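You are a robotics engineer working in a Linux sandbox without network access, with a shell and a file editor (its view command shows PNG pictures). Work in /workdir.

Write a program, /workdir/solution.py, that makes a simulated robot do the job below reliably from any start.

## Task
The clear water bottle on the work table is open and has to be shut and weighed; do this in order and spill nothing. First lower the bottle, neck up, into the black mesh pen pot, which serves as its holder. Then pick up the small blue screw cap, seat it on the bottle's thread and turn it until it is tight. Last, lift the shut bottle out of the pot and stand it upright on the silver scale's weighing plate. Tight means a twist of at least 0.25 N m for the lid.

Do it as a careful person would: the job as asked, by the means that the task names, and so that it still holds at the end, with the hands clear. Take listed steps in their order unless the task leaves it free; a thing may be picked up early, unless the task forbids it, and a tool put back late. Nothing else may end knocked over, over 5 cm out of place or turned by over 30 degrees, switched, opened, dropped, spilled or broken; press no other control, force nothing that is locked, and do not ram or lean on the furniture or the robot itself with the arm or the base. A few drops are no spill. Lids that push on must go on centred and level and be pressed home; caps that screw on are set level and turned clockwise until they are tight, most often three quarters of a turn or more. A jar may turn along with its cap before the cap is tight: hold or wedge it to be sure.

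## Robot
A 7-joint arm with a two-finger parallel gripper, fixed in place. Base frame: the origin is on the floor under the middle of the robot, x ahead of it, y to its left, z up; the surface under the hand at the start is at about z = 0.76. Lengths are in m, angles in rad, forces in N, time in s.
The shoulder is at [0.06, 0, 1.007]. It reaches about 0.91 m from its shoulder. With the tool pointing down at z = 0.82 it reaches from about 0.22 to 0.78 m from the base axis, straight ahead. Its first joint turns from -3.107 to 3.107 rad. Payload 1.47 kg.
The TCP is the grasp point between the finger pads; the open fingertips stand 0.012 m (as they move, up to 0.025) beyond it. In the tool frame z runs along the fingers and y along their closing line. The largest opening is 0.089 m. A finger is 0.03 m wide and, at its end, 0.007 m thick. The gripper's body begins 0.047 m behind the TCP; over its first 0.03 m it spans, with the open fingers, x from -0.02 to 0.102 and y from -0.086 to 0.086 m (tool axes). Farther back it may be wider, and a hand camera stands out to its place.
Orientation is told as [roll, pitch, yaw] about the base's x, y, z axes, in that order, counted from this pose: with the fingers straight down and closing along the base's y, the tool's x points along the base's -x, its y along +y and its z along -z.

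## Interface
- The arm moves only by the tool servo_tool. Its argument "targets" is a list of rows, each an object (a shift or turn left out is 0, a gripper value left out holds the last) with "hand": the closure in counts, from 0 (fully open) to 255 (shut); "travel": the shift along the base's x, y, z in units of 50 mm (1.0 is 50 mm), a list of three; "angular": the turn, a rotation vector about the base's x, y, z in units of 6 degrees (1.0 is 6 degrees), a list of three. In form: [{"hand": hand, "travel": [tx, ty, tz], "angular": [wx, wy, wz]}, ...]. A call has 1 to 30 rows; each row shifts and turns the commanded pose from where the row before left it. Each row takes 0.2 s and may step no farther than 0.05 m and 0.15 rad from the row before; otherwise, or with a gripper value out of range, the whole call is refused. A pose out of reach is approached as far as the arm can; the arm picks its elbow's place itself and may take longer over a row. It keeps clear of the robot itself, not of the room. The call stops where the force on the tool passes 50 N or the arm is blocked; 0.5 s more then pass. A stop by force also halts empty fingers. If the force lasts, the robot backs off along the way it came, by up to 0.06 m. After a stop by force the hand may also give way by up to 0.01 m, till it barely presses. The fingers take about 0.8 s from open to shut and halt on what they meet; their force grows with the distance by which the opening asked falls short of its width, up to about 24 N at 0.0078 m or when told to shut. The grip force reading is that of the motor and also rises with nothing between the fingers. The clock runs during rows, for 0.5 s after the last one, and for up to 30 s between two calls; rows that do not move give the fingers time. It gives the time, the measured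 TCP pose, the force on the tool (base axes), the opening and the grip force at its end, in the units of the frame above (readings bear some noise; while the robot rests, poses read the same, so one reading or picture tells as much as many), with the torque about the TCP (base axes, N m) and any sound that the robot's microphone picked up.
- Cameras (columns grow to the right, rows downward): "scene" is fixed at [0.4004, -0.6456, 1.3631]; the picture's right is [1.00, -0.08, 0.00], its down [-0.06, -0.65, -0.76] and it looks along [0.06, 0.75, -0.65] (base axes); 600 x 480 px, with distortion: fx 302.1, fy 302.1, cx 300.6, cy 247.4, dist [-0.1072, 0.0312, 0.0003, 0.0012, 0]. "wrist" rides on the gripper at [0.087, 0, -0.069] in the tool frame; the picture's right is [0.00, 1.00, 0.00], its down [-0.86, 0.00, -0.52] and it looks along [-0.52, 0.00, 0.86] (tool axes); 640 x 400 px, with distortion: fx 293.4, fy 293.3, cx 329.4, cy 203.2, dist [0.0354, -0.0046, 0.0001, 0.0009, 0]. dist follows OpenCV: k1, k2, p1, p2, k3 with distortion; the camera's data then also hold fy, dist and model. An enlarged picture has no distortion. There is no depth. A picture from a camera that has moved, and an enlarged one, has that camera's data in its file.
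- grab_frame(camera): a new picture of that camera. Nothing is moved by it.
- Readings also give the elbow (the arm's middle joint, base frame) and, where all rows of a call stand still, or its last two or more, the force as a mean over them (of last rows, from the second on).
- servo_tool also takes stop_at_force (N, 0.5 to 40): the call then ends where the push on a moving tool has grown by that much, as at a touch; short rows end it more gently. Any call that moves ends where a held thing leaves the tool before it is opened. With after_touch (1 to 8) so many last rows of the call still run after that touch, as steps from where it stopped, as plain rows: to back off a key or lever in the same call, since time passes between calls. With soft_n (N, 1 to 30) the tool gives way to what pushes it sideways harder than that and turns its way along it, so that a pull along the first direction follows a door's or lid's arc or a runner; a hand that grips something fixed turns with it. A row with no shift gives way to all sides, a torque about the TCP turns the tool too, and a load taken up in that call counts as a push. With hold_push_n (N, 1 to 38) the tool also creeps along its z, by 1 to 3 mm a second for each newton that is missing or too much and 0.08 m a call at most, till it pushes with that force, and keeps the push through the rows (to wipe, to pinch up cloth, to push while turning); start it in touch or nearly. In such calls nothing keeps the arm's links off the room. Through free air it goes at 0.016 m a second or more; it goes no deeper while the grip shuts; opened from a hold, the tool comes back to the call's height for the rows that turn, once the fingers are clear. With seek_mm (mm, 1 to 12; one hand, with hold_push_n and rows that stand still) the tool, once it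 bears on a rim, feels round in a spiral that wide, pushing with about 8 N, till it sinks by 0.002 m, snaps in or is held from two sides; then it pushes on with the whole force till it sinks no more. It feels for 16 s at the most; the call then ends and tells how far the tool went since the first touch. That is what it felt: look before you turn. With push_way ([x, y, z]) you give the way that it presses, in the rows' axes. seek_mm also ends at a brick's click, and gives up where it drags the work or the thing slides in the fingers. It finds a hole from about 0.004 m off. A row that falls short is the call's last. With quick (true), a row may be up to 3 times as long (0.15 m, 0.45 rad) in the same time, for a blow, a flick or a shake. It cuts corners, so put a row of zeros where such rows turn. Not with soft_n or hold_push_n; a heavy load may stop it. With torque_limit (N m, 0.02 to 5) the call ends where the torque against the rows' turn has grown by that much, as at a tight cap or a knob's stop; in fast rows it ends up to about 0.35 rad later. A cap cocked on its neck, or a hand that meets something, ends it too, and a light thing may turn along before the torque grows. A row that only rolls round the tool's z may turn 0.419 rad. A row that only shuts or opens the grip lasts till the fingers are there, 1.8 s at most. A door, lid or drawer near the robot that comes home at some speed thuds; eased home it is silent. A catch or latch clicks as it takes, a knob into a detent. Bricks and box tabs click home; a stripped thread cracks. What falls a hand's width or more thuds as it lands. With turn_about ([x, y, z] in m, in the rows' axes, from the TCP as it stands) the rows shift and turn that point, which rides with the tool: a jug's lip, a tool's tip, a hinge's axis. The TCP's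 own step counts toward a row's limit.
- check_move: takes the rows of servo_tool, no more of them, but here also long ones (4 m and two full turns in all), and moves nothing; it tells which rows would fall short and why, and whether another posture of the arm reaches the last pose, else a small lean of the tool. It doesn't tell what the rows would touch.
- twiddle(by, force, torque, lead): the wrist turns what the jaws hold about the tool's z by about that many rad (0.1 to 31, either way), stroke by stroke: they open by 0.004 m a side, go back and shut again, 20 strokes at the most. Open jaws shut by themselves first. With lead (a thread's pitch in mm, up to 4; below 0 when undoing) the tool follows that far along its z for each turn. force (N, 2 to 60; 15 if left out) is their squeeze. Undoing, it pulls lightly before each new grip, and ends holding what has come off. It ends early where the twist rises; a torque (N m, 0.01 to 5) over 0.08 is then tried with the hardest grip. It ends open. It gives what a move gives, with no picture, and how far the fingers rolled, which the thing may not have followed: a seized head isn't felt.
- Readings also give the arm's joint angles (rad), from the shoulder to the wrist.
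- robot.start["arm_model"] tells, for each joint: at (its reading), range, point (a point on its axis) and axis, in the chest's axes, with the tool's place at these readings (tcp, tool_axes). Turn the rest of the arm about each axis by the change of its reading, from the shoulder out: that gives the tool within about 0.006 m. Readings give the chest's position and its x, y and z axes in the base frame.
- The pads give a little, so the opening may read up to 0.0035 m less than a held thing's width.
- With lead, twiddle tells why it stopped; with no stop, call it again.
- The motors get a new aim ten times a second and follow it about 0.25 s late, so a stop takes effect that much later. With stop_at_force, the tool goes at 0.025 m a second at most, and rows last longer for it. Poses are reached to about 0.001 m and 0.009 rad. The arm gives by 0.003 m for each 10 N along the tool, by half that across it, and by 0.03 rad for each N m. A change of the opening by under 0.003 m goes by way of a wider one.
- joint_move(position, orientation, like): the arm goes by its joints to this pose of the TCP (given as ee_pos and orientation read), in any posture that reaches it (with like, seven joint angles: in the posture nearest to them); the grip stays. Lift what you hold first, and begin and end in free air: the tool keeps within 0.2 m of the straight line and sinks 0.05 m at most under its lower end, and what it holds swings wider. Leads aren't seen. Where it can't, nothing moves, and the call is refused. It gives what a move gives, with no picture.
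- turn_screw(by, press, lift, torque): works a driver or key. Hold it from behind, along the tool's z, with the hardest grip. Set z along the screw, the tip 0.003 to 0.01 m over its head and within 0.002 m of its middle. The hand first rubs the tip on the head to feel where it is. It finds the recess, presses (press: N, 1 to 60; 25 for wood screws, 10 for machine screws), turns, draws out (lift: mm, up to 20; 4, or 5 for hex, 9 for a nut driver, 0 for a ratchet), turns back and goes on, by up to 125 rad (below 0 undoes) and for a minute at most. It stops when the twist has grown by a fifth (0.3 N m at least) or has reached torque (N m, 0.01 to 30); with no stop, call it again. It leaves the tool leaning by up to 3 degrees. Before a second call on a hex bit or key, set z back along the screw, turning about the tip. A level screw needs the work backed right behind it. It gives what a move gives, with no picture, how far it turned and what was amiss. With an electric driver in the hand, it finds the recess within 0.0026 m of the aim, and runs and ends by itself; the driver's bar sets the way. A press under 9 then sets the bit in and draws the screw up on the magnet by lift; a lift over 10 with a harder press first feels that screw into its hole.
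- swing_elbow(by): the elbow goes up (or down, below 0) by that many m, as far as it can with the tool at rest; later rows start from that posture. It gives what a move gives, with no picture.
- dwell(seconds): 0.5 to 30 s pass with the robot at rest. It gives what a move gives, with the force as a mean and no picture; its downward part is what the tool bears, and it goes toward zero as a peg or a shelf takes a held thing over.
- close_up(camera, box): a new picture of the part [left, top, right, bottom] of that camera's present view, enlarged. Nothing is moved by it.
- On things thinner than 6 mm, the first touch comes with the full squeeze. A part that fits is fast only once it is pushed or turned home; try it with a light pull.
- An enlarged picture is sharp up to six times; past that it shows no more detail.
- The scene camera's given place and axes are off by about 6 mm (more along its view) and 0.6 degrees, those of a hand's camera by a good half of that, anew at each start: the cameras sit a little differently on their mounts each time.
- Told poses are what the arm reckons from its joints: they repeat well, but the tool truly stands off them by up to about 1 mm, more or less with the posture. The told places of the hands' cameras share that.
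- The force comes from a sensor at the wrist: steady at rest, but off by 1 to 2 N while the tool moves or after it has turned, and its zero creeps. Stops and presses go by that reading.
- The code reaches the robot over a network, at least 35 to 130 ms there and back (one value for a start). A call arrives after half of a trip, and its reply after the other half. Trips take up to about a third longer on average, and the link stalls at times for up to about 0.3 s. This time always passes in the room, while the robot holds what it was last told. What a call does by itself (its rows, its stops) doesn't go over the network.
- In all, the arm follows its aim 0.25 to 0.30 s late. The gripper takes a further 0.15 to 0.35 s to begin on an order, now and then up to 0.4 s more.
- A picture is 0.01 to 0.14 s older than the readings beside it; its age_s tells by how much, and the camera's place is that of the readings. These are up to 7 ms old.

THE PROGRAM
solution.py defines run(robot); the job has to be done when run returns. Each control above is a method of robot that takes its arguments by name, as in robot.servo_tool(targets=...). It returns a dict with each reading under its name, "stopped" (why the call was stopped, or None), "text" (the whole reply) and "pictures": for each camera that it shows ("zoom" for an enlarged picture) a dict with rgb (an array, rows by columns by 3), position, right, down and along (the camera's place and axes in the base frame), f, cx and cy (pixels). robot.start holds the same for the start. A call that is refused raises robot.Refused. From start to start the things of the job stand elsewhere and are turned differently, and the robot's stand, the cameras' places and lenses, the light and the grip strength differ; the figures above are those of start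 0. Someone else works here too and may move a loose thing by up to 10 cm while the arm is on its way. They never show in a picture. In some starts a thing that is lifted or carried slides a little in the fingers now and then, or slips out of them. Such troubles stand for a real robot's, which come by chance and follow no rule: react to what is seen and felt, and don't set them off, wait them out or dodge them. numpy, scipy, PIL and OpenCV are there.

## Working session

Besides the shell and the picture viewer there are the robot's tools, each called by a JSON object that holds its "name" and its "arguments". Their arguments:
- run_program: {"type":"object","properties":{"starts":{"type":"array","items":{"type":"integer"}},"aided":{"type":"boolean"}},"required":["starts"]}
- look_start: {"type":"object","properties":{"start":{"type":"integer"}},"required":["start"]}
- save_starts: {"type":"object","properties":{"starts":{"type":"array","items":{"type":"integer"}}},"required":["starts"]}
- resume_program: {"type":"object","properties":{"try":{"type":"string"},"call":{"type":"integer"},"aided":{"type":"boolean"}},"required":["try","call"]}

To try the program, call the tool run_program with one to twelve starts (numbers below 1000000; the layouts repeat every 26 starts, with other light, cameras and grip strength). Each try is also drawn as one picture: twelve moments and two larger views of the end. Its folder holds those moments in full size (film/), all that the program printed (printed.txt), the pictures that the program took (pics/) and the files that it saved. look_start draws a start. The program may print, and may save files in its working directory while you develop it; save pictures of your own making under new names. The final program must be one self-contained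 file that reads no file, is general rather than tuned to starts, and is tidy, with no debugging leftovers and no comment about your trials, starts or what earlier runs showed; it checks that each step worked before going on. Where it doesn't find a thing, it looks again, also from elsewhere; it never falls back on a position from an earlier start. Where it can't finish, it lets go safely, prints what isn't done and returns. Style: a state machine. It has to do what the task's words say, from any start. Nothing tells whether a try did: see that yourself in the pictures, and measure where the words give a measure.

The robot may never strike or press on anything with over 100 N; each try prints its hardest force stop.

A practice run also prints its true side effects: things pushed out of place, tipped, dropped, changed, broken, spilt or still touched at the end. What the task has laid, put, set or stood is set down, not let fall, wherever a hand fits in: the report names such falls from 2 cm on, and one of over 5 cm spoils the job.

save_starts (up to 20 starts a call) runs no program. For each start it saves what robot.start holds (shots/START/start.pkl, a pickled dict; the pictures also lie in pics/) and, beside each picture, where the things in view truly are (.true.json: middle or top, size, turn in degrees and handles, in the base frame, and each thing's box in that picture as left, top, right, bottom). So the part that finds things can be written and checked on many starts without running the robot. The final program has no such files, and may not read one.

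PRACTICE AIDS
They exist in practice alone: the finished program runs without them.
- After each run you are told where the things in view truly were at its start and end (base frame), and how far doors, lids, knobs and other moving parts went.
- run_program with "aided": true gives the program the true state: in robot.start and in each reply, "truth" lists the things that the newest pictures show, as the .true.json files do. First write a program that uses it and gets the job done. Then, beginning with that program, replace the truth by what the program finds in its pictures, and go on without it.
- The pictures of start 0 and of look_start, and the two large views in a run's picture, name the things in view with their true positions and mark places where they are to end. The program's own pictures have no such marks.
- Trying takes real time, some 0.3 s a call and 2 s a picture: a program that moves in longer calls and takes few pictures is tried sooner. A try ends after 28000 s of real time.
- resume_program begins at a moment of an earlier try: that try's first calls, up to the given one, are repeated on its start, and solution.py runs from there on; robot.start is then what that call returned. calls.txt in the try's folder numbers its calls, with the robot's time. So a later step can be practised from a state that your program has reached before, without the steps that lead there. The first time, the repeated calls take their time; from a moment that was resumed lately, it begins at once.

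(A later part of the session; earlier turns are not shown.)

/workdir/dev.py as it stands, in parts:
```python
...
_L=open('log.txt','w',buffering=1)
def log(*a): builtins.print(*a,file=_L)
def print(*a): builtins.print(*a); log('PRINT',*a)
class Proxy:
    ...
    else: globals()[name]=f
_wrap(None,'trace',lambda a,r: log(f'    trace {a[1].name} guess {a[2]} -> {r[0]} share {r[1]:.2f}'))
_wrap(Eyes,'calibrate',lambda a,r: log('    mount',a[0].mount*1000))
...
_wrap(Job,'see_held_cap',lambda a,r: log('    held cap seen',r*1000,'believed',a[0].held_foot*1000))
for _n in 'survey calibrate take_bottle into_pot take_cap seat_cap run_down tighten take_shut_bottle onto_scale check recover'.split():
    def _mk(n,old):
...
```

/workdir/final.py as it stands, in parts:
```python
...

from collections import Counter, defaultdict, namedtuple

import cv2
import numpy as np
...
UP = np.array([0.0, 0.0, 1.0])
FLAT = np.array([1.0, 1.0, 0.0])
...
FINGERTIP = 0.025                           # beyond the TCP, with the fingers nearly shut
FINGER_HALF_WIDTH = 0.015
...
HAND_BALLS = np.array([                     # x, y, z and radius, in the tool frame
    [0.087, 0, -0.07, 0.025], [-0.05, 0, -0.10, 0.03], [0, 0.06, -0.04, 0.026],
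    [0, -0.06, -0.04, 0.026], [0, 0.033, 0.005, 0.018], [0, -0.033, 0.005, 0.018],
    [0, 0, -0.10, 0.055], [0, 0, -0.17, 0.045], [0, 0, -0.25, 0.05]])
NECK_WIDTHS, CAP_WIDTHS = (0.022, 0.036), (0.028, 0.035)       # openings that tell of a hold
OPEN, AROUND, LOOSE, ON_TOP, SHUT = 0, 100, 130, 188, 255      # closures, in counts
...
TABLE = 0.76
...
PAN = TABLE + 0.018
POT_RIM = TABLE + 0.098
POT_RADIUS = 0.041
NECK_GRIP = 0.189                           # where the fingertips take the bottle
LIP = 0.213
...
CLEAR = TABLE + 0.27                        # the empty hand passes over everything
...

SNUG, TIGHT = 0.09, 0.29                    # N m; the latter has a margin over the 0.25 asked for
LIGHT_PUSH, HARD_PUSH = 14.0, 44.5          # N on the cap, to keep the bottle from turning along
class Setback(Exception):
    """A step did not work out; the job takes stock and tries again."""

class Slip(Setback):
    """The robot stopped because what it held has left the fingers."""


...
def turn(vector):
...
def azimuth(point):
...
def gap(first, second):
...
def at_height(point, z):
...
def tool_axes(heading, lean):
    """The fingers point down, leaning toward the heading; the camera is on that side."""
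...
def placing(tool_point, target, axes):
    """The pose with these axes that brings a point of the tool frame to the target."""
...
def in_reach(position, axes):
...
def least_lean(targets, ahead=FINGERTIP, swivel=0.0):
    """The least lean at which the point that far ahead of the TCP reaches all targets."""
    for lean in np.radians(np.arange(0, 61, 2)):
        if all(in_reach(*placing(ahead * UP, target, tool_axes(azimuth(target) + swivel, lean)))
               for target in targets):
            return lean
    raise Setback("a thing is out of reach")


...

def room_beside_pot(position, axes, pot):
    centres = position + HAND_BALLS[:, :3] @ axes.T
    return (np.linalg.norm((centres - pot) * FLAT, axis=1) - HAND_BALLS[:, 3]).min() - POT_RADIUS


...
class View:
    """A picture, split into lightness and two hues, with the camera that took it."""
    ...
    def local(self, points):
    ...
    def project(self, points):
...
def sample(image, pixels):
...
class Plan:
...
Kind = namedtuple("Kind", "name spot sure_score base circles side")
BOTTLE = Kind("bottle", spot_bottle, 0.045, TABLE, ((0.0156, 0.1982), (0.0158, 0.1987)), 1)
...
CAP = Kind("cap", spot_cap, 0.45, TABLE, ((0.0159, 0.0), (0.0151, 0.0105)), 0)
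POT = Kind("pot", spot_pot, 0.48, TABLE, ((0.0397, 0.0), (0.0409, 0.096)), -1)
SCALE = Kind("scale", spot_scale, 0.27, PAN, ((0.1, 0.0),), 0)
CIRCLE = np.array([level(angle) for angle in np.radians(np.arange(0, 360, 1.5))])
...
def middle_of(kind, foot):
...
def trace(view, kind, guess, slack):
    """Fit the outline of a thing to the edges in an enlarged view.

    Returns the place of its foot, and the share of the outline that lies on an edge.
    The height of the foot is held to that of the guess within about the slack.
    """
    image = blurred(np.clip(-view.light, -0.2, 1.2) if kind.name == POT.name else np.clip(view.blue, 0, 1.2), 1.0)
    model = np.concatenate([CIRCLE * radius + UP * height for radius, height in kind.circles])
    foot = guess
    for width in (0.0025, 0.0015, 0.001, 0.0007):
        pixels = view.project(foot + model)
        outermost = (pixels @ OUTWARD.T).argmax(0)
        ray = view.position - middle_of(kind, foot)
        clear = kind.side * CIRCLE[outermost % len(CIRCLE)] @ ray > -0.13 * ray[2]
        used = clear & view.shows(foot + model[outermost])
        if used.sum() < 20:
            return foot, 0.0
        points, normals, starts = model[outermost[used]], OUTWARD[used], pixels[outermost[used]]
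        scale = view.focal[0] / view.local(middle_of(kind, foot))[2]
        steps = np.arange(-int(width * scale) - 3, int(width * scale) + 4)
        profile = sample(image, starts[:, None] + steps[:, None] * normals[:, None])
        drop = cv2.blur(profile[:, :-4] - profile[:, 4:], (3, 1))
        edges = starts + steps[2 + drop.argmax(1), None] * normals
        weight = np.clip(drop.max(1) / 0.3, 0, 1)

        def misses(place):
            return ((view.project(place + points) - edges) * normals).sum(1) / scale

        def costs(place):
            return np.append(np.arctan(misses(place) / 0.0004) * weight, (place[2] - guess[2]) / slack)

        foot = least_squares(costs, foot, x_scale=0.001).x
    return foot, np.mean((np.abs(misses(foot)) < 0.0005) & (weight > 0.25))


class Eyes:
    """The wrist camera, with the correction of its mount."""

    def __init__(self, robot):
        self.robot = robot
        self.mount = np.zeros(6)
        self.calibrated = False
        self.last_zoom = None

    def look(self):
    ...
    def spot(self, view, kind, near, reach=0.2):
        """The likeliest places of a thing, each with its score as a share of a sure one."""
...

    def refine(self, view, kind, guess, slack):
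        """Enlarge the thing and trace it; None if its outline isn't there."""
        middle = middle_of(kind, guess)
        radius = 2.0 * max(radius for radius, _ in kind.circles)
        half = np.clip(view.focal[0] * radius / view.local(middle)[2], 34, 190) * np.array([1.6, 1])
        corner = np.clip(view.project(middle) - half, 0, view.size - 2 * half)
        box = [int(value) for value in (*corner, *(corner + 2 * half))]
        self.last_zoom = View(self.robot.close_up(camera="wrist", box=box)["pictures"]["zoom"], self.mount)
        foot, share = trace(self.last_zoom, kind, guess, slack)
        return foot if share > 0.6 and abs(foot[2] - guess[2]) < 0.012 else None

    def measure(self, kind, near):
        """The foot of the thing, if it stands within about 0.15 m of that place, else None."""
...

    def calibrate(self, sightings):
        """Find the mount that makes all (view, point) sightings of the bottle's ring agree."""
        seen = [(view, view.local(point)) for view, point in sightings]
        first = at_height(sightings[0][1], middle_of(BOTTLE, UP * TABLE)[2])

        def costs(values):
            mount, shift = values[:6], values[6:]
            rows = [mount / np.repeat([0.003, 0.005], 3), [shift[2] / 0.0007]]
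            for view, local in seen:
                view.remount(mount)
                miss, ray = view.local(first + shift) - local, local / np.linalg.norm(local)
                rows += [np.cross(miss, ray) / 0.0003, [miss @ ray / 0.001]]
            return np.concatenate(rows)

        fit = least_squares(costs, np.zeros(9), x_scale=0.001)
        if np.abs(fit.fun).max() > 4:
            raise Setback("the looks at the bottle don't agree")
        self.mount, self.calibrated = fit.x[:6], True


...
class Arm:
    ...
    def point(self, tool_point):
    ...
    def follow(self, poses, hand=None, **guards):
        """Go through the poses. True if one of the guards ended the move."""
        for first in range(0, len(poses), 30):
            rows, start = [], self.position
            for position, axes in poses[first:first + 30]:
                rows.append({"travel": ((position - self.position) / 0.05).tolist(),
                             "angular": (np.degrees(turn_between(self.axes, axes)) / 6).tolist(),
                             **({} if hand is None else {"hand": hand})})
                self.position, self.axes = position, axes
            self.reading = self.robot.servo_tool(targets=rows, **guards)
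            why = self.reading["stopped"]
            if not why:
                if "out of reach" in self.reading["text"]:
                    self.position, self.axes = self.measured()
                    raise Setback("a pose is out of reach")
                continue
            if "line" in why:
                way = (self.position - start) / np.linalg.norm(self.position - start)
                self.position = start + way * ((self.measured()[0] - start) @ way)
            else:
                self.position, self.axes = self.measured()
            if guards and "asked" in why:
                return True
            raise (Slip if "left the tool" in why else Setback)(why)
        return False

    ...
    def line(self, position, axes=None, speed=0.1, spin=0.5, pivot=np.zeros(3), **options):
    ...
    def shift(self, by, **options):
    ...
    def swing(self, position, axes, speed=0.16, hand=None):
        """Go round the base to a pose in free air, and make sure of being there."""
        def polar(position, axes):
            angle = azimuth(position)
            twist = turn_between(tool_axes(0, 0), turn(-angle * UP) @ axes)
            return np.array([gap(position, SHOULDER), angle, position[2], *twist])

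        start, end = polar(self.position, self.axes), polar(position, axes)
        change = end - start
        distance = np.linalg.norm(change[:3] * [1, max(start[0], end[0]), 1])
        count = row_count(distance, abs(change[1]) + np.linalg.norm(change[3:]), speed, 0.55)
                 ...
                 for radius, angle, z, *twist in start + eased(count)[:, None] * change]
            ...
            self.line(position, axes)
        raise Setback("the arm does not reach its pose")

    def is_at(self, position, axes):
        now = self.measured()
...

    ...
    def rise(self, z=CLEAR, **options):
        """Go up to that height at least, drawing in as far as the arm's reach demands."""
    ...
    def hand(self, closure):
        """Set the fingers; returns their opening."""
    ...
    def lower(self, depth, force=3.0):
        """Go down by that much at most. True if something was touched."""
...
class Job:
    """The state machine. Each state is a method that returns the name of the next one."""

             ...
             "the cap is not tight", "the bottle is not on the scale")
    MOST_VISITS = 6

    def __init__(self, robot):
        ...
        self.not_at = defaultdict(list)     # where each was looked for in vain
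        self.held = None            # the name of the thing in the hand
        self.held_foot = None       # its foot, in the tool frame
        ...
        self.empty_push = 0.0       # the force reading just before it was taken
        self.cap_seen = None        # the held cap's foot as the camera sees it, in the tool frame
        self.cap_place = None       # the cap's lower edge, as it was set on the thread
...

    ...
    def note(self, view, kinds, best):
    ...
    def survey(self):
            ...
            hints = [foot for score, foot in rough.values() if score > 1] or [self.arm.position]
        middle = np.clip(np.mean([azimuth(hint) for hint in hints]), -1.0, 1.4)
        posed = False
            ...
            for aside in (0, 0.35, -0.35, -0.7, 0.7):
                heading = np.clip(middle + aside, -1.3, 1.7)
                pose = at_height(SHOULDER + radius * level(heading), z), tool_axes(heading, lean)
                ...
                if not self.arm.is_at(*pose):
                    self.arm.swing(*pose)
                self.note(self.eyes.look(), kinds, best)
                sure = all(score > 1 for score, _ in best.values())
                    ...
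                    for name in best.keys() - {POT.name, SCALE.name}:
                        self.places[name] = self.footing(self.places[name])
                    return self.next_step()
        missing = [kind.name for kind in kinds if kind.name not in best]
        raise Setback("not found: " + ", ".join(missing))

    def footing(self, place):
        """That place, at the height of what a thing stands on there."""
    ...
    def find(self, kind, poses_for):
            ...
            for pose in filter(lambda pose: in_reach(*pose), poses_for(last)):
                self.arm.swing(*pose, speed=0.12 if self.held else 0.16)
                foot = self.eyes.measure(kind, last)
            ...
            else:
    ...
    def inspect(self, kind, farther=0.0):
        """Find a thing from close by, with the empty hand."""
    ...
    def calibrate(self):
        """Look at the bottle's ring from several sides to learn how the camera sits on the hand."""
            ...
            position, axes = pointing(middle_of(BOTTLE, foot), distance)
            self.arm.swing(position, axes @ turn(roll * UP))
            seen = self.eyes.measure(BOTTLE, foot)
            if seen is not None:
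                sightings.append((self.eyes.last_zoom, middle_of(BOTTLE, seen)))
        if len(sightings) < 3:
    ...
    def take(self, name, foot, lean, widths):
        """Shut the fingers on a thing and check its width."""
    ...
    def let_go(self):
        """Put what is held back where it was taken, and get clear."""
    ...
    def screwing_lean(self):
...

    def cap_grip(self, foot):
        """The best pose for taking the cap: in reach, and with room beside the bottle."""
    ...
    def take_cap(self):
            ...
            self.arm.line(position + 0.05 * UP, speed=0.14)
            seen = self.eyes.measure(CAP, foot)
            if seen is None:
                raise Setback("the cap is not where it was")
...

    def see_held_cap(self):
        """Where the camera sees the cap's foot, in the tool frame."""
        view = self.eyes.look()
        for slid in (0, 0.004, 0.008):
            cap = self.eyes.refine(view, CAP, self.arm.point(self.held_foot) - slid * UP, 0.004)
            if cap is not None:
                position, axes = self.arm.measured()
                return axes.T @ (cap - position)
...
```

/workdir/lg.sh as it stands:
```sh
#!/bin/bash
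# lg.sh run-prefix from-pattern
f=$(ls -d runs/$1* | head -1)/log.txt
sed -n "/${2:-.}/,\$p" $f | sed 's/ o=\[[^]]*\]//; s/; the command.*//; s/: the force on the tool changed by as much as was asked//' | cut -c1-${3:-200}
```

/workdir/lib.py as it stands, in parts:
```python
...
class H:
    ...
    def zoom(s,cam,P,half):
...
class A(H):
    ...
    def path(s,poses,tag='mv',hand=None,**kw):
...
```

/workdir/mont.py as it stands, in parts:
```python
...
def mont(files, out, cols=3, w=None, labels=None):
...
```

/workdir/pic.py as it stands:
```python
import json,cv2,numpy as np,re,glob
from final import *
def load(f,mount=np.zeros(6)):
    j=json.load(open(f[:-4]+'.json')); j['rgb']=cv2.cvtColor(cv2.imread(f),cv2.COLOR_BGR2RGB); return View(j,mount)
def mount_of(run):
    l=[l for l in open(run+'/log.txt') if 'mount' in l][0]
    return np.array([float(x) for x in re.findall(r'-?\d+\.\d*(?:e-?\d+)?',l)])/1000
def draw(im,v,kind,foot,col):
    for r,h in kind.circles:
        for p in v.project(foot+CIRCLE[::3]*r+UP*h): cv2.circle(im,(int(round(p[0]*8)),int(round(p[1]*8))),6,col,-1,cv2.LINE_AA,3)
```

```bash
cd /workdir && cp final.py final_v2.py && python - <<'E'
s=open('final.py').read()
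def rep(a,b,cnt=1):
    global s
    assert s.count(a)==cnt,(s.count(a),a)
    s=s.replace(a,b)
rep('from collections import Counter, defaultdict, namedtuple\n','from collections import Counter, defaultdict, namedtuple\nfrom itertools import combinations\n')
rep('''class Slip(Setback):''','''class OutOfReach(Setback):
    """The arm could not take a pose."""


class Slip(Setback):''')
rep('raise Setback("a thing is out of reach")','raise OutOfReach("a thing is out of reach")')
rep('raise Setback("a pose is out of reach")','raise OutOfReach("a pose is out of reach")')
rep('raise Setback("the arm does not reach its pose")','raise OutOfReach("the arm does not reach its pose")')
rep('''    def is_at(self, position, axes):''','''    def approach(self, position, axes, speed=0.16):
        """Swing toward a pose for a look; it will do to get as near as the arm can."""
        with suppress(OutOfReach):
            self.swing(position, axes, speed)

    def is_at(self, position, axes):''')
rep('from itertools import','from contextlib import suppress\nfrom itertools import')
rep('''                    self.arm.swing(*pose)
                self.note(''','''                    self.arm.approach(*pose)
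                self.note(''')
rep('self.arm.swing(*pose, speed=0.12 if self.held else 0.16)','self.arm.approach(*pose, speed=0.12 if self.held else 0.16)')
rep('self.arm.swing(position, axes @ turn(roll * UP))','self.arm.approach(position, axes @ turn(roll * UP))')
rep('-1.0, 1.4)','-1.0, 1.2)')
rep('np.clip(middle + aside, -1.3, 1.7)','np.clip(middle + aside, -1.3, 1.55)')
rep('''def room_beside_pot(position, axes, pot):
    centres = position + HAND_BALLS[:, :3] @ axes.T
    return (np.linalg.norm((centres - pot) * FLAT, axis=1) - HAND_BALLS[:, 3]).min() - POT_RADIUS
''','''def clearance(position, axes, top, radius):
    """How far the hand keeps from an upright cylinder with that top and radius."""
    offsets = position + HAND_BALLS[:, :3] @ axes.T - top
    return (np.maximum(np.linalg.norm(offsets * FLAT, axis=1) - radius, offsets[:, 2]) - HAND_BALLS[:, 3]).min()
''')
rep('POT_RADIUS = 0.041\n','POT_RADIUS, SCALE_RADIUS = 0.041, 0.13\nCAP_RADIUS, CAP_HEIGHT = 0.016, 0.013\n')
rep('''POT = Kind(''','''UPTURNED_CAP = CAP._replace(circles=((0.0151, 0.0025), (0.0159, CAP_HEIGHT)))
POT = Kind(''')
rep('''class Eyes:''','''def is_upturned(view, foot):
    """Whether the cap shows a narrow rim round a dark hollow, and not its even top."""
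    def rings(radii):
        return sample(view.light, view.project(foot + UP * CAP_HEIGHT + radii[:, None, None] * CIRCLE))
    return np.median(rings(np.linspace(0.0125, 0.0145, 5)).max(0) - rings(np.linspace(0.009, 0.0115, 6)).min(0)) > 0.65


class Eyes:''')
rep('MOST_VISITS = 6','MOST_VISITS = 10')
rep('''        self.held = None            #''','''        self.first_places = []      # where the things stood at first; the table lies between these
        self.held = None            #''')
rep('''                        self.places[name] = self.footing(self.places[name])
''','''                        self.places[name] = self.footing(self.places[name])
                    self.first_places = self.first_places or list(self.places.values())
''')
i=s.index('    def cap_grip(self, foot):'); j=s.index('    def see_held_cap(self):')
s=s[:i]+'''    def room(self, poses):
        """How far the hand keeps from the bottle and the scale in these poses, up to an ample 0.03 m."""
        bottle, pan = self.places[BOTTLE.name] + UP * LIP, self.places[SCALE.name]
        return min(min(clearance(*pose, bottle, POT_RADIUS), clearance(*pose, pan, SCALE_RADIUS) + 0.015, 0.03)
                   for pose in poses)

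    def cap_grip(self, foot, leans):
        """The room, pose and lean of the best way to hold the cap at a place; None if there is none."""
        options = []
        for lean in leans:
            x = -FINGER_HALF_WIDTH * np.sin(lean)
            height = 0.002 + (x + FINGER_HALF_WIDTH) * np.sin(lean)
            for swivel in np.radians(np.arange(-135, 136, 15)):
                position, axes = placing(np.array([x, 0, FINGERTIP]), foot + height * UP,
                                         tool_axes(azimuth(foot) + swivel, lean))
                room = self.room([(position, axes)])
                if room > 0 and all(in_reach(position + UP * rise, axes) for rise in (0, 0.06, 0.12, 0.25)):
                    options.append((room - 0.003 * abs(swivel) - 0.05 * lean, (position, axes), lean))
        return max(options, key=lambda option: option[0], default=None)

    def tipping(self, foot):
        """The room and heading of the best way to tip the cap over at a place; None if there is none."""
        options = []
        for swivel in np.radians(np.arange(-120, 121, 15)):
            heading = azimuth(foot) + swivel
            poses = [placing(FINGERTIP * UP, foot + rise * UP, tool_axes(heading, lean))
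                     for lean in np.linspace(*TIPPING_LEANS, 5) for rise in (0.005, 0.04)]
            if self.room(poses) > 0.01 and all(in_reach(*pose) for pose in poses):
                options.append((self.room(poses) - 0.003 * abs(swivel), heading))
        return max(options, default=None)

    def reach_for_cap(self, kind, plan):
        """Hover over the cap and take a last look. Returns its foot, and the pose and lean to grip it."""
        for _ in range(4):
            foot = self.places[CAP.name]
            way = plan(foot)
            if way is None:
                raise Setback("the hand cannot get at the cap")
            _, (position, axes), lean = way
            self.arm.rise()
            self.arm.swing(at_height(position, CLEAR), axes, hand=AROUND)
            self.arm.line(position + 0.05 * UP, speed=0.14)
            seen = self.eyes.measure(kind, foot)
            if seen is None:
                raise Setback("the cap is not where it was")
            moved = (seen - foot) * FLAT
            self.places[CAP.name] = foot + moved
            if np.linalg.norm(moved) < 0.008:
                return foot + moved, (position + moved, axes), lean
        raise Setback("the cap does not keep its place")

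    def grip_cap(self, kind, leans):
        foot, (position, _), lean = self.reach_for_cap(kind, lambda foot: self.cap_grip(foot, leans))
        self.arm.line(position + 0.02 * UP)
        if self.arm.lower(0.02, force=4.0):
            raise Setback("the fingers met something on the way to the cap")
        self.take(CAP.name, foot, lean, CAP_WIDTHS)

    def take_cap(self):
        foot = self.inspect(CAP)
        self.cap_kind = UPTURNED_CAP if is_upturned(self.eyes.last_zoom, foot) else CAP
        if self.cap_kind is UPTURNED_CAP:
            return "turn_cap_over" if self.tipping(foot) else "move_cap"
        leans = self.screwing_lean() + np.radians([0, 6, 12])
        if not self.cap_grip(foot, leans):
            return "move_cap"
        self.grip_cap(CAP, leans)
        self.cap_seen = self.see_held_cap()
        self.arm.shift(0.03 * UP, speed=0.05)
        self.arm.rise(CLEAR + 0.02)
        return "seat_cap"

    def move_cap(self):
        """Take the cap from a cramped place and put it where the hand has room."""
        self.grip_cap(self.cap_kind, np.radians(np.arange(0, 46, 5)))
        options = []
        for first, second in combinations(self.first_places, 2):
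            for share in (0.2, 0.35, 0.5, 0.65, 0.8):
                place = at_height(first + share * (second - first), TABLE)
                grip, tipping = self.cap_grip(place, [self.lean]), self.tipping(place)
                if grip and tipping and gap(place, self.places[SCALE.name]) > SCALE_RADIUS + 0.05:
                    options.append((grip[0] + tipping[0] - 0.02 * gap(place, self.arm.position), place, grip[1]))
        if not options:
            raise Setback("there is no free place for the cap")
        _, self.places[CAP.name], self.home = max(options, key=lambda option: option[0])
        self.let_go()
        return "take_cap"

    def turn_cap_over(self):
        """Tip the upturned cap onto its side, grip it afresh, and tip it on to lie top up."""
        def plan(foot):
            way = self.tipping(foot)
            return way and (way[0], placing(FINGERTIP * UP, foot, tool_axes(way[1], 0)), 0)

        foot, (_, axes), _ = self.reach_for_cap(UPTURNED_CAP, plan)
        back, forth = (axes @ turn([0, -lean, 0]) for lean in TIPPING_LEANS)
        for middle, pinch in ((CAP_HEIGHT / 2, [0.003, 0, FINGERTIP - 0.0005]),
                              (CAP_RADIUS, [-0.003, 0, FINGERTIP - 0.004])):
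            pinch, above = np.array(pinch), foot + 0.03 * UP
            self.arm.line(*placing(pinch, above, self.arm.axes), pivot=pinch)
            self.arm.line(*placing(pinch, above, back), pivot=pinch)
            self.arm.lower(0.03 - middle, force=4.0)
            if not CAP_WIDTHS[0] < self.arm.hand(SHUT) < CAP_WIDTHS[1]:
                raise Setback("the cap is not between the fingers")
            self.arm.line(*placing(pinch, above, back), speed=0.05)
            self.arm.line(*placing(pinch, above, forth), pivot=pinch)
            self.arm.lower(0.03)
            self.arm.hand(LOOSE)
        self.arm.shift(0.05 * UP, hand=AROUND)
        self.arm.line(self.arm.position, axes)
        self.arm.rise(hand=OPEN)
        return "take_cap"

'''+s[j:]
rep('''        self.cap_seen = None ''','''        self.cap_kind = CAP         # which way up the cap was last seen
        self.cap_seen = None ''')
rep('''SNUG, TIGHT =''','''TIPPING_LEANS = np.radians([-25, 55])       # between these the hand stays clear of the table
SNUG, TIGHT =''')
open('final.py','w').write(s)
d=open('dev.py').read()
d=d.replace("take_cap seat_cap","take_cap move_cap turn_cap_over seat_cap")
open('dev.py','w').write(d)
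E
python - <<'E'
import sys; sys.path.insert(0,'/workdir')
from final import *
print(np.abs(tool_axes(0.4,0)@turn([0,-0.5,0])-tool_axes(0.4,0.5)).max(), np.abs(tool_axes(0.4,0)@turn([0,0.5,0])-tool_axes(0.4,0.5)).max())
E
cat > preset102.py <<'E'

def run(robot):
    j=Job(Proxy(robot)); j.done=1
    j.eyes.mount=np.array([0.4299,3.1244,-0.5078,-0.1563,-0.9106,-0.425])/1000; j.eyes.calibrated=True
    j.places={'bottle':np.array([0.1926,0.5965,0.764]),'pot':np.array([0.1922,0.5944,0.76]),'scale':np.array([0.38,0.412,PAN]),'cap':np.array([0.222,0.43,0.76])}
    j.first_places=[np.array([-0.006,0.55,0.76]),j.places['pot'],np.array([0.1,0.324,0.76]),j.places['scale']]
    j.survey=lambda: (j.__dict__.pop('survey'),'take_cap')[1]
    j.seat_cap=lambda: 'end'
    j.run()
E
cat final.py dev.py preset102.py > solution.py
```

```text
0.958851077208406 1.1102230246251565e-16
```

```bash
cd /workdir && sed -i 's/turn(\[0, -lean, 0\])/turn([0, lean, 0])/' final.py && cat final.py dev.py preset102.py > solution.py
```

```text
(no output)
```

{"name": "resume_program", "arguments": {"try": "030_start102", "call": 69, "aided": true}}

```text
start 102: the program ran to its end; ended at 232 s after 91 calls; force stops 0; side effects: none; picture: runs/032_start102/film.png
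truly, at the start (base frame, m): water bottle middle [-0.006, 0.55, 0.866], turned 2.0 degrees; pen pot middle [0.192, 0.595, 0.809], turned -11.0 degrees; kitchen scale pan top [0.38, 0.412, 0.778], turned 0.0 degrees; kitchen scale middle [0.38, 0.394, 0.769], turned 0.0 degrees; lid middle [0.1, 0.324, 0.766], turned 0.0 degrees; kitchen scale tare button middle [0.435, 0.308, 0.779], slid to -0.0 (shut 0.0, open 0.002)
truly, at the end (base frame, m): water bottle middle [0.192, 0.598, 0.87], turned -18.0 degrees; pen pot middle [0.192, 0.595, 0.809], turned -11.0 degrees; kitchen scale pan top [0.38, 0.412, 0.778], turned 0.0 degrees; lid middle [0.225, 0.428, 0.766], turned 75.0 degrees; kitchen scale middle [0.38, 0.394, 0.769], turned 0.0 degrees; kitchen scale tare button middle [0.435, 0.308, 0.779], slid to -0.0 (shut 0.0, open 0.002)
truly, parts that move: kitchen scale tare button slides from 0 (shut) to 2 (open) mm: -0 at the start, -0 to -0 on the way, -0 at the end; kraft box right lip tab turns from 90 (shut) to 0 (open) degrees: 90 at the start, 90 to 90 on the way, 90 at the end; kraft box right lid flap turns from 90 (shut) to 0 (open) degrees: 77 at the start, 77 to 77 on the way, 77 at the end; kraft box right side wall turns from 90 (shut) to 0 (open) degrees: 90 at the start, 90 to 90 on the way, 90 at the end; bottom blank left front flap turns from 90 (shut) to 0 (open) degrees: 0 at the start, 0 to 0 on the way, 0 at the end; twenty-ninth blank left front flap turns from 90 (shut) to 0 (open) degrees: 0 at the start, 0 to 0 on the way, 0 at the end; twenty-seventh blank left front flap turns from 90 (shut) to 0 (open) degrees: 0 at the start, 0 to 0 on the way, 0 at the end; twenty-sixth blank left front flap turns from 90 (shut) to 0 (open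) degrees: 0 at the start, 0 to 0 on the way, 0 at the end
turn_cap_over: the cap is not where it was
turn_cap_over: the cap is not where it was
turn_cap_over: the cap is not where it was
Not done: the cap is not on its thread; the cap is not run down; the cap is not tight; the bottle is not on the scale.
```

```bash
cd /workdir && ./lg.sh 032_start102 . 170 | sed 's/ T=\[[^]]*\]//' | head -90
```

```text
      TRUE bottle [0.192, 0.598, 0.87] y-18.0 t0 ; en pot [0.192, 0.595, 0.809] y-11.0 t0 ; le pan [0.38, 0.412, 0.778] y0.0 tNone ; lid [0.223, 0.43, 0.766] y117.0 t180
STATE take_cap
  1 servo n2  t=94 p=[0.2213 0.4303 1.03  ] F=[-0.6  0.2 -0.2] w=0.0883 g=0.1
    spot cap 1.25@[0.224 0.43 ] 0.00@[0.048 0.23 ]
    trace cap guess [0.224 0.43  0.76 ] -> [0.2225 0.4276 0.7597] share 0.73
STATE turn_cap_over
  4 servo n12  t=98 p=[0.2215 0.4272 1.0306] F=[0.1 0.  0. ] w=0.0536 g=0.1
  5 servo n7  t=100 p=[0.221  0.4278 0.8353] F=[0.  0.2 0.4] w=0.0536 g=0.0
    spot cap 1.75@[0.222 0.43 ] 0.07@[0.088 0.302]
    trace cap guess [0.2225 0.4296 0.76  ] -> [0.2203 0.4293 0.76  ] share 0.33
PRINT turn_cap_over: the cap is not where it was
STATE recover
  8 servo n1  t=101 p=[0.2209 0.4276 0.8355] F=[-0.2  0.5 -0.1] w=0.0536 g=0.1
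  9 servo n4  t=102 p=[0.2216 0.4271 0.8758] F=[-0.4  0.6 -0.1] w=0.0536 g=0.1
  10 servo n8  t=104 p=[0.2211 0.4273 1.0296] F=[-0.6  0.1  0.3] w=0.0883 g=0.1
  11 servo n3  t=106 p=[0.2211 0.4274 1.0799] F=[-0.2  0.3 -0.2] w=0.0883 g=0.1
STATE survey
  12 joint n0  t=108 p=[0.1972 0.3538 1.2798] F=[-0.5  0.  -0.3] w=0.0887 g=0.0
    spot cap 1.32@[0.224 0.43 ] 0.13@[0.186 0.68 ]
  14 servo n5  t=110 p=[0.0678 0.3802 1.2798] F=[-0.6  0.3 -0.2] w=0.0883 g=0.1
    spot cap 1.22@[0.222 0.43 ] 0.23@[-0.454  0.144]
STATE take_cap
  16 servo n10  t=114 p=[0.2245 0.4303 1.0298] F=[-0.4  0.2  0.3] w=0.0883 g=0.0
    spot cap 1.32@[0.224 0.43 ] 0.00@[0.358 0.408]
    trace cap guess [0.224 0.43  0.76 ] -> [0.2225 0.4272 0.7597] share 0.72
STATE turn_cap_over
  19 servo n12  t=117 p=[0.2229 0.4274 1.0302] F=[-0.2  0.   0.2] w=0.0536 g=0.0
  20 servo n7  t=119 p=[0.2225 0.4271 0.8352] F=[-0.2 -0.1  0.4] w=0.0536 g=0.0
    spot cap 1.75@[0.223 0.429] 0.09@[0.091 0.301]
    trace cap guess [0.2225 0.4292 0.76  ] -> [0.2202 0.4295 0.76  ] share 0.38
PRINT turn_cap_over: the cap is not where it was
STATE recover
  23 servo n1  t=120 p=[0.2225 0.4272 0.8352] F=[-0.2  0.   0. ] w=0.0536 g=0.0
  24 servo n4  t=122 p=[0.2227 0.4272 0.8749] F=[-0.2 -0.2  0. ] w=0.0536 g=0.1
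  25 servo n8  t=124 p=[0.2229 0.4267 1.03  ] F=[-0.4  0.5  0.3] w=0.0883 g=0.1
  26 servo n3  t=125 p=[0.2229 0.4269 1.0796] F=[-0.5  0.  -0.2] w=0.0883 g=0.1
STATE survey
  27 joint n0  t=128 p=[0.1979 0.3544 1.2801] F=[-0.4 -0.2  0.2] w=0.0883 g=0.1
    spot cap 1.27@[0.222 0.432] 0.12@[0.182 0.68 ]
  29 servo n5  t=130 p=[0.0675 0.3801 1.28  ] F=[-0.3 -0.2  0.6] w=0.0883 g=0.1
    spot cap 1.20@[0.222 0.43 ] 0.26@[-0.456  0.142]
STATE take_cap
  31 servo n10  t=133 p=[0.2223 0.4321 1.0303] F=[ 0.   0.3 -0.2] w=0.0887 g=0.1
    spot cap 1.28@[0.224 0.43 ] 0.00@[0.068 0.232]
    trace cap guess [0.224 0.43  0.76 ] -> [0.2225 0.4277 0.7597] share 0.72
STATE turn_cap_over
  34 servo n12  t=136 p=[0.2226 0.4276 1.0298] F=[-1.  -0.1  0. ] w=0.0536 g=0.0
  35 servo n7  t=138 p=[0.2223 0.4279 0.8345] F=[-0.7  0.2  0.3] w=0.0536 g=0.0
    spot cap 1.75@[0.223 0.43 ] 0.08@[0.091 0.302]
    trace cap guess [0.2225 0.4297 0.76  ] -> [0.2203 0.4296 0.76  ] share 0.37
PRINT turn_cap_over: the cap is not where it was
STATE recover
  38 servo n1  t=139 p=[0.2222 0.4279 0.835 ] F=[-0.1  0.2  0.3] w=0.0536 g=0.0
  39 servo n4  t=141 p=[0.2227 0.4275 0.8755] F=[-0.8  0.4  0.2] w=0.0536 g=0.0
  40 servo n8  t=143 p=[0.2224 0.4273 1.0301] F=[-0.6  0.4  0. ] w=0.0883 g=0.1
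  41 servo n3  t=144 p=[0.2226 0.4269 1.0794] F=[ 0.  -0.3  0.1] w=0.0883 g=0.2
STATE survey
  42 joint n0  t=147 p=[0.1979 0.3546 1.2804] F=[-0.7  0.3 -0.2] w=0.0883 g=0.0
    spot cap 1.32@[0.224 0.43 ] 0.12@[0.18 0.68]
  44 servo n5  t=149 p=[0.0681 0.3795 1.2797] F=[-0.2  0.6  0.1] w=0.0883 g=0.1
    spot cap 1.19@[0.222 0.43 ] 0.24@[-0.458  0.142]
STATE take_cap
  46 servo n10  t=152 p=[0.2251 0.43   1.0304] F=[-0.2  0.5  0.3] w=0.0887 g=0.1
    spot cap 1.30@[0.224 0.43 ] 0.00@[0.4   0.396]
    trace cap guess [0.224 0.43  0.76 ] -> [0.2224 0.4273 0.7597] share 0.67
STATE turn_cap_over
  49 servo n12  t=155 p=[0.2223 0.4266 1.0299] F=[-0.7  0.4 -0.1] w=0.0536 g=0.0
  50 servo n7  t=157 p=[0.2224 0.4275 0.8346] F=[0.  0.2 0.1] w=0.0536 g=0.1
    spot cap 1.75@[0.224 0.429] 0.09@[0.09  0.301]
    trace cap guess [0.2244 0.4293 0.76  ] -> [0.2241 0.4288 0.7586] share 1.00
  53 servo n2  t=159 p=[0.2207 0.429  0.8147] F=[-0.2  1.   0. ] w=0.0536 g=0.1
  54 servo n5  t=160 p=[0.2311 0.4281 0.8139] F=[-0.2  0.4  0. ] w=0.0536 g=0.0
  55 servo n3 {'stop_at_force': 4.0} t=162 p=[0.2318 0.428  0.7893] F=[ 0.  -0.1  0.8] w=0.0536 g=0.2
  56 servo n1  t=164 p=[0.2319 0.428  0.7895] F=[-0.2  0.1  0.7] w=0.0313 g=27.2
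      TRUE lid [0.223, 0.429, 0.767] y117.0 t180
  57 servo n3  t=165 p=[0.2314 0.4276 0.8136] F=[-0.1 -0.1 -0.1] w=0.0313 g=27.8
      TRUE lid [0.222, 0.429, 0.79] y117.0 t180
  58 servo n14  t=169 p=[0.202  0.4315 0.8022] F=[-0.7 -0.3  0.3] w=0.0313 g=28.5
      TRUE lid [0.223, 0.43, 0.789] y90.0 t100
  59 servo n4 {'stop_at_force': 3.0} t=170 p=[0.2024 0.4311 0.7891] F=[0.1 0.3 0.8] w=0.0313 g=27.5 stopped in row 3
      TRUE lid [0.223, 0.429, 0.777] y90.0 t99
  60 servo n1  t=172 p=[0.2023 0.431  0.7891] F=[ 0.1  0.4 -0.4] w=0.0431 g=0.1
      TRUE lid [0.22, 0.423, 0.776] y84.0 t90
  61 servo n2  t=173 p=[0.2082 0.4304 0.8045] F=[ 0.4  0.2 -0.1] w=0.0431 g=0.1
  62 servo n14  t=176 p=[0.2357 0.4276 0.8079] F=[ 0.2  0.1 -0.1] w=0.0431 g=0.1
  63 servo n2 {'stop_at_force': 4.0} t=178 p=[0.2357 0.4274 0.794 ] F=[0.  0.1 0.1] w=0.0431 g=0.0
  64 servo n1  t=179 p=[0.2357 0.4273 0.794 ] F=[-0.2  0.5  0.1] w=0.0313 g=27.7
      TRUE lid [0.22, 0.429, 0.776] y83.0 t90
  65 servo n2  t=180 p=[0.2354 0.4272 0.8075] F=[-0.2  0.   0.3] w=0.0313 g=27.8
      TRUE lid [0.22, 0.429, 0.79] y83.0 t90
```

```bash
cd /workdir && ./lg.sh 032_start102 '^  65 servo' 170 | sed 's/ T=\[[^]]*\]//' | head -26; cat > h2.py <<'E'
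import glob,re
from pic import *
from mont import mont
m=np.array([0.4299,3.1244,-0.5078,-0.1563,-0.9106,-0.425])/1000
zs=sorted(glob.glob('runs/032_start102/pics/*zoom.png')); ims=[]
for z in zs[:4]:
    v=load(z,m); im=cv2.imread(z); draw(im,v,UPTURNED_CAP,np.array([0.2235,0.4295,0.76]),(0,255,0)); ims.append(im)
    ims.append(cv2.cvtColor((np.clip(v.blue,0,1.2)*210).astype(np.uint8),cv2.COLOR_GRAY2BGR))
mont(ims,'v/a2.png',4,460)
E
python h2.py
```

```text
  65 servo n2  t=180 p=[0.2354 0.4272 0.8075] F=[-0.2  0.   0.3] w=0.0313 g=27.8
      TRUE lid [0.22, 0.429, 0.79] y83.0 t90
  66 servo n14  t=184 p=[0.2085 0.4309 0.8052] F=[-0.1  0.1 -0.3] w=0.0313 g=27.9
      TRUE lid [0.223, 0.43, 0.786] y76.0 t10
  67 servo n4 {'stop_at_force': 3.0} t=186 p=[0.2084 0.4305 0.7877] F=[-0.5 -0.5  1.4] w=0.0313 g=28.5 stopped in row 4
      TRUE lid [0.223, 0.429, 0.769] y76.0 t10
  68 servo n1  t=187 p=[0.2084 0.4305 0.7877] F=[-0.3  0.   0.3] w=0.0437 g=0.1
      TRUE lid [0.225, 0.429, 0.766] y76.0 t0
  69 servo n3  t=188 p=[0.2082 0.4304 0.8376] F=[-0.3  0.1  0. ] w=0.0542 g=0.1
  70 servo n10  t=191 p=[0.2085 0.4305 0.8377] F=[-0.1 -0.1  0. ] w=0.0542 g=0.1
  71 servo n10  t=194 p=[0.2084 0.43   1.0297] F=[0.1 0.  0.3] w=0.0887 g=0.1
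STATE take_cap
  72 servo n13  t=197 p=[0.2239 0.4285 1.0304] F=[-0.1  0.3 -0.2] w=0.0887 g=0.1
    spot cap 1.65@[0.224 0.429] 0.00@[0.356 0.405]
    trace cap guess [0.2241 0.4288 0.76  ] -> [0.2253 0.4283 0.7597] share 0.92
  75 servo n12  t=200 p=[0.2252 0.4288 1.0301] F=[-0.3  0.6  0.3] w=0.0539 g=0.1
  76 servo n7  t=202 p=[0.2249 0.4282 0.8367] F=[0.2 0.4 0.1] w=0.0539 g=0.0
    spot cap 1.73@[0.225 0.428] 0.08@[0.091 0.3  ]
    trace cap guess [0.2253 0.4283 0.76  ] -> [0.2257 0.4273 0.7593] share 0.98
  79 servo n2  t=204 p=[0.2254 0.427  0.8064] F=[-0.2  0.1 -0.1] w=0.0539 g=0.1
  80 servo n3 {'stop_at_force': 4.0} t=205 p=[0.2256 0.4277 0.7866] F=[-0.3  0.1  0.1] w=0.0539 g=0.0
  81 dwell n0  t=206 p=[0.2256 0.4278 0.7869] F=[-0.2  0.2  0.2] w=0.0539 g=0.1
  82 servo n1  t=208 p=[0.2256 0.4278 0.7869] F=[-0.3  0.2  0.2] w=0.0313 g=27.7
      TRUE lid [0.225, 0.428, 0.767] y75.0 t0
    trace cap guess [0.2257 0.4273 0.76  ] -> [0.2255 0.4263 0.7596] share 0.90
    held cap seen [-0.0049  1.5367 27.2658] believed [ 0.066   0.4385 26.9003]
```

View /workdir/v/a2.png

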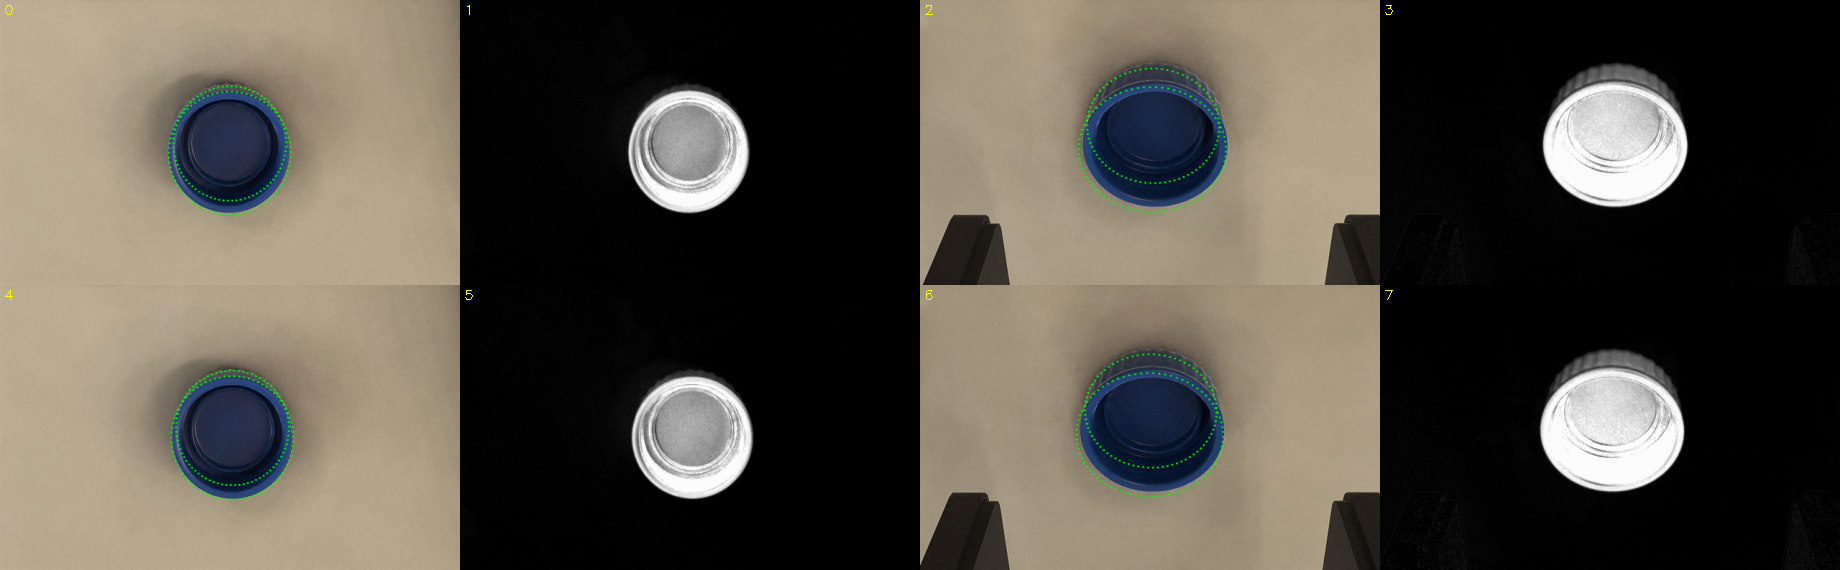

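```bash
cd /workdir && python - <<'E'
s=open('final.py').read()
def rep(a,b,cnt=1):
    global s
    assert s.count(a)==cnt,(s.count(a),a)
    s=s.replace(a,b)
rep('UPTURNED_CAP = CAP._replace(circles=((0.0151, 0.0025), (0.0159, CAP_HEIGHT)))','UPTURNED_CAP = CAP._replace(circles=((0.0159, 0.0122),))')
i=s.index('    def refine(self'); j=s.index('    def calibrate(self, sightings)')
s=s[:i]+'''    def enlarge(self, view, kind, foot):
        middle = middle_of(kind, foot)
        radius = 2.0 * max(radius for radius, _ in kind.circles)
        half = np.clip(view.focal[0] * radius / view.local(middle)[2], 34, 190) * np.array([1.6, 1])
        corner = np.clip(view.project(middle) - half, 0, view.size - 2 * half)
        box = [int(value) for value in (*corner, *(corner + 2 * half))]
        self.zoom = View(self.robot.close_up(camera="wrist", box=box)["pictures"]["zoom"], self.mount)
        return self.zoom

    def measure(self, kind, near):
        """The foot of the thing, if it stands within about 0.15 m of that place, else None."""
        view, slack = self.look(), 0.0007 if self.calibrated else 0.004
        if kind is SCALE:
            return next((foot for score, foot in self.spot(view, kind, near, 0.3) if score > 1), None)
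        for score, guess in self.spot(view, kind, near):
            if score > 0.5:
                foot, fits = trace(self.enlarge(view, kind, guess), kind, guess, slack)
                self.upturned = kind is CAP and is_upturned(self.zoom, foot)
                if self.upturned:
                    foot, fits = trace(self.zoom, UPTURNED_CAP, guess, slack)
                if fits:
                    return foot
        return None

'''+s[j:]
rep('''        self.last_zoom = None
''','''        self.zoom = None            # the last enlarged view
        self.upturned = False       # whether it showed the cap with its hollow up
''')
rep('self.eyes.last_zoom, middle_of','self.eyes.zoom, middle_of')
rep('''    Returns the place of its foot, and the share of the outline that lies on an edge.
''','''    Returns the place of its foot, and whether most of the outline lies on an edge.
''')
rep('            return foot, 0.0\n','            return foot, False\n')
rep('''    return foot, np.mean((np.abs(misses(foot)) < 0.0005) & (weight > 0.25))
''','''    share = np.mean((np.abs(misses(foot)) < 0.0005) & (weight > 0.25))
    return foot, share > 0.6 and abs(foot[2] - guess[2]) < 0.012
''')
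rep('''        view = self.eyes.look()
        for slid in (0, 0.004, 0.008):
            cap = self.eyes.refine(view, CAP, self.arm.point(self.held_foot) - slid * UP, 0.004)
            if cap is not None:
''','''        zoom = self.eyes.enlarge(self.eyes.look(), CAP, self.arm.point(self.held_foot))
        for slid in (0, 0.004, 0.008):
            cap, fits = trace(zoom, CAP, self.arm.point(self.held_foot) - slid * UP, 0.004)
            if fits:
''')
rep('''        self.cap_kind = CAP         # which way up the cap was last seen
''','')
rep('def reach_for_cap(self, kind, plan):','def reach_for_cap(self, plan):')
rep('seen = self.eyes.measure(kind, foot)\n            if seen is None:','seen = self.eyes.measure(CAP, foot)\n            if seen is None:')
rep('def grip_cap(self, kind, leans):','def grip_cap(self, leans):')
rep('self.reach_for_cap(kind, lambda','self.reach_for_cap(lambda')
rep('''        self.cap_kind = UPTURNED_CAP if is_upturned(self.eyes.last_zoom, foot) else CAP
        if self.cap_kind is UPTURNED_CAP:
''','''        if self.eyes.upturned:
''')
rep('self.grip_cap(CAP, leans)','self.grip_cap(leans)')
rep('self.grip_cap(self.cap_kind, ','self.grip_cap(')
rep('self.reach_for_cap(UPTURNED_CAP, plan)','self.reach_for_cap(plan)')
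open('final.py','w').write(s)
d=open('dev.py').read()
d=d.replace("share {r[1]:.2f}","share {r[1]:.2f} {_S[0]:.2f}")
d=d.replace("def log(*a)","_S=[0]\ndef log(*a)")
open('dev.py','w').write(d)
E
cat > mk.sh <<'E'
#!/bin/bash
# dev build: final.py with the trace share exposed + logging wrapper + optional preset
sed 's/^    return foot, share > 0.6/    _S[0]=share\n&/' final.py > solution.py; cat dev.py $1 >> solution.py
E
chmod +x mk.sh
cat > h3.py <<'E'
import glob,re
from pic import *
m=np.array([0.4299,3.1244,-0.5078,-0.1563,-0.9106,-0.425])/1000
for z in sorted(glob.glob('runs/032_start102/pics/*zoom.png'))[:8]:
    v=load(z,m); print([trace(v,UPTURNED_CAP,np.array([0.2225,0.4296,0.76]),s) for s in (0.0007,0.01)])
E
python h3.py | sed 's/array//g'; sed "s/j.survey=lambda: (j.__dict__.pop('survey'),'take_cap')\[1\]/j.survey=lambda: (j.__dict__.pop('survey'),'move_cap')[1]/" preset102.py > preset102b.py; ./mk.sh preset102b.py
```

```text
[(([0.22318851, 0.42955434, 0.75888917]), np.True_), (([0.22293461, 0.4289497 , 0.75623181]), np.True_)]
[(([0.22323414, 0.4289367 , 0.75850057]), np.True_), (([0.22286848, 0.42899882, 0.75781677]), np.True_)]
[(([0.22332972, 0.42923304, 0.75906217]), np.True_), (([0.22305985, 0.42854462, 0.75623113]), np.True_)]
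[(([0.22325294, 0.4290462 , 0.75856801]), np.True_), (([0.22285306, 0.42908374, 0.7578567 ]), np.True_)]
[(([0.22330252, 0.42960836, 0.75891087]), np.True_), (([0.22301332, 0.42894105, 0.75615903]), np.True_)]
[(([0.22328233, 0.42931218, 0.75845661]), np.True_), (([0.22283837, 0.42936814, 0.75766531]), np.True_)]
[(([0.22329685, 0.42936291, 0.75893557]), np.True_), (([0.22300644, 0.42876011, 0.75629884]), np.True_)]
[(([0.22341311, 0.42892523, 0.75853331]), np.True_), (([0.22307644, 0.42896776, 0.75792151]), np.True_)]
```

{"name": "resume_program", "arguments": {"try": "030_start102", "call": 69, "aided": true}}

```text
start 102: the program ran to its end; ended at 207 s after 62 calls; force stops 0; side effects: none; picture: runs/033_start102/film.png
truly, at the start (base frame, m): water bottle middle [-0.006, 0.55, 0.866], turned 2.0 degrees; pen pot middle [0.192, 0.595, 0.809], turned -11.0 degrees; kitchen scale pan top [0.38, 0.412, 0.778], turned 0.0 degrees; kitchen scale middle [0.38, 0.394, 0.769], turned 0.0 degrees; lid middle [0.1, 0.324, 0.766], turned 0.0 degrees; kitchen scale tare button middle [0.435, 0.308, 0.779], slid to -0.0 (shut 0.0, open 0.002)
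truly, at the end (base frame, m): water bottle middle [0.192, 0.598, 0.87], turned -18.0 degrees; pen pot middle [0.192, 0.595, 0.809], turned -11.0 degrees; kitchen scale pan top [0.38, 0.412, 0.778], turned 0.0 degrees; lid middle [0.116, 0.378, 0.766], turned 159.0 degrees; kitchen scale middle [0.38, 0.394, 0.769], turned 0.0 degrees; kitchen scale tare button middle [0.435, 0.308, 0.779], slid to -0.0 (shut 0.0, open 0.002)
truly, parts that move: kitchen scale tare button slides from 0 (shut) to 2 (open) mm: -0 at the start, -0 to -0 on the way, -0 at the end; kraft box right lip tab turns from 90 (shut) to 0 (open) degrees: 90 at the start, 90 to 90 on the way, 90 at the end; kraft box right lid flap turns from 90 (shut) to 0 (open) degrees: 77 at the start, 77 to 77 on the way, 77 at the end; kraft box right side wall turns from 90 (shut) to 0 (open) degrees: 90 at the start, 90 to 90 on the way, 90 at the end; bottom blank left front flap turns from 90 (shut) to 0 (open) degrees: 0 at the start, 0 to 0 on the way, 0 at the end; twenty-ninth blank left front flap turns from 90 (shut) to 0 (open) degrees: 0 at the start, 0 to 0 on the way, 0 at the end; twenty-seventh blank left front flap turns from 90 (shut) to 0 (open) degrees: 0 at the start, 0 to 0 on the way, 0 at the end; twenty-sixth blank left front flap turns from 90 (shut) to 0 (open) degrees: 0 at the start, 0 to 0 on the way, 0 at the end
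Not done: the cap is not on its thread; the cap is not run down; the cap is not tight; the bottle is not on the scale.
```

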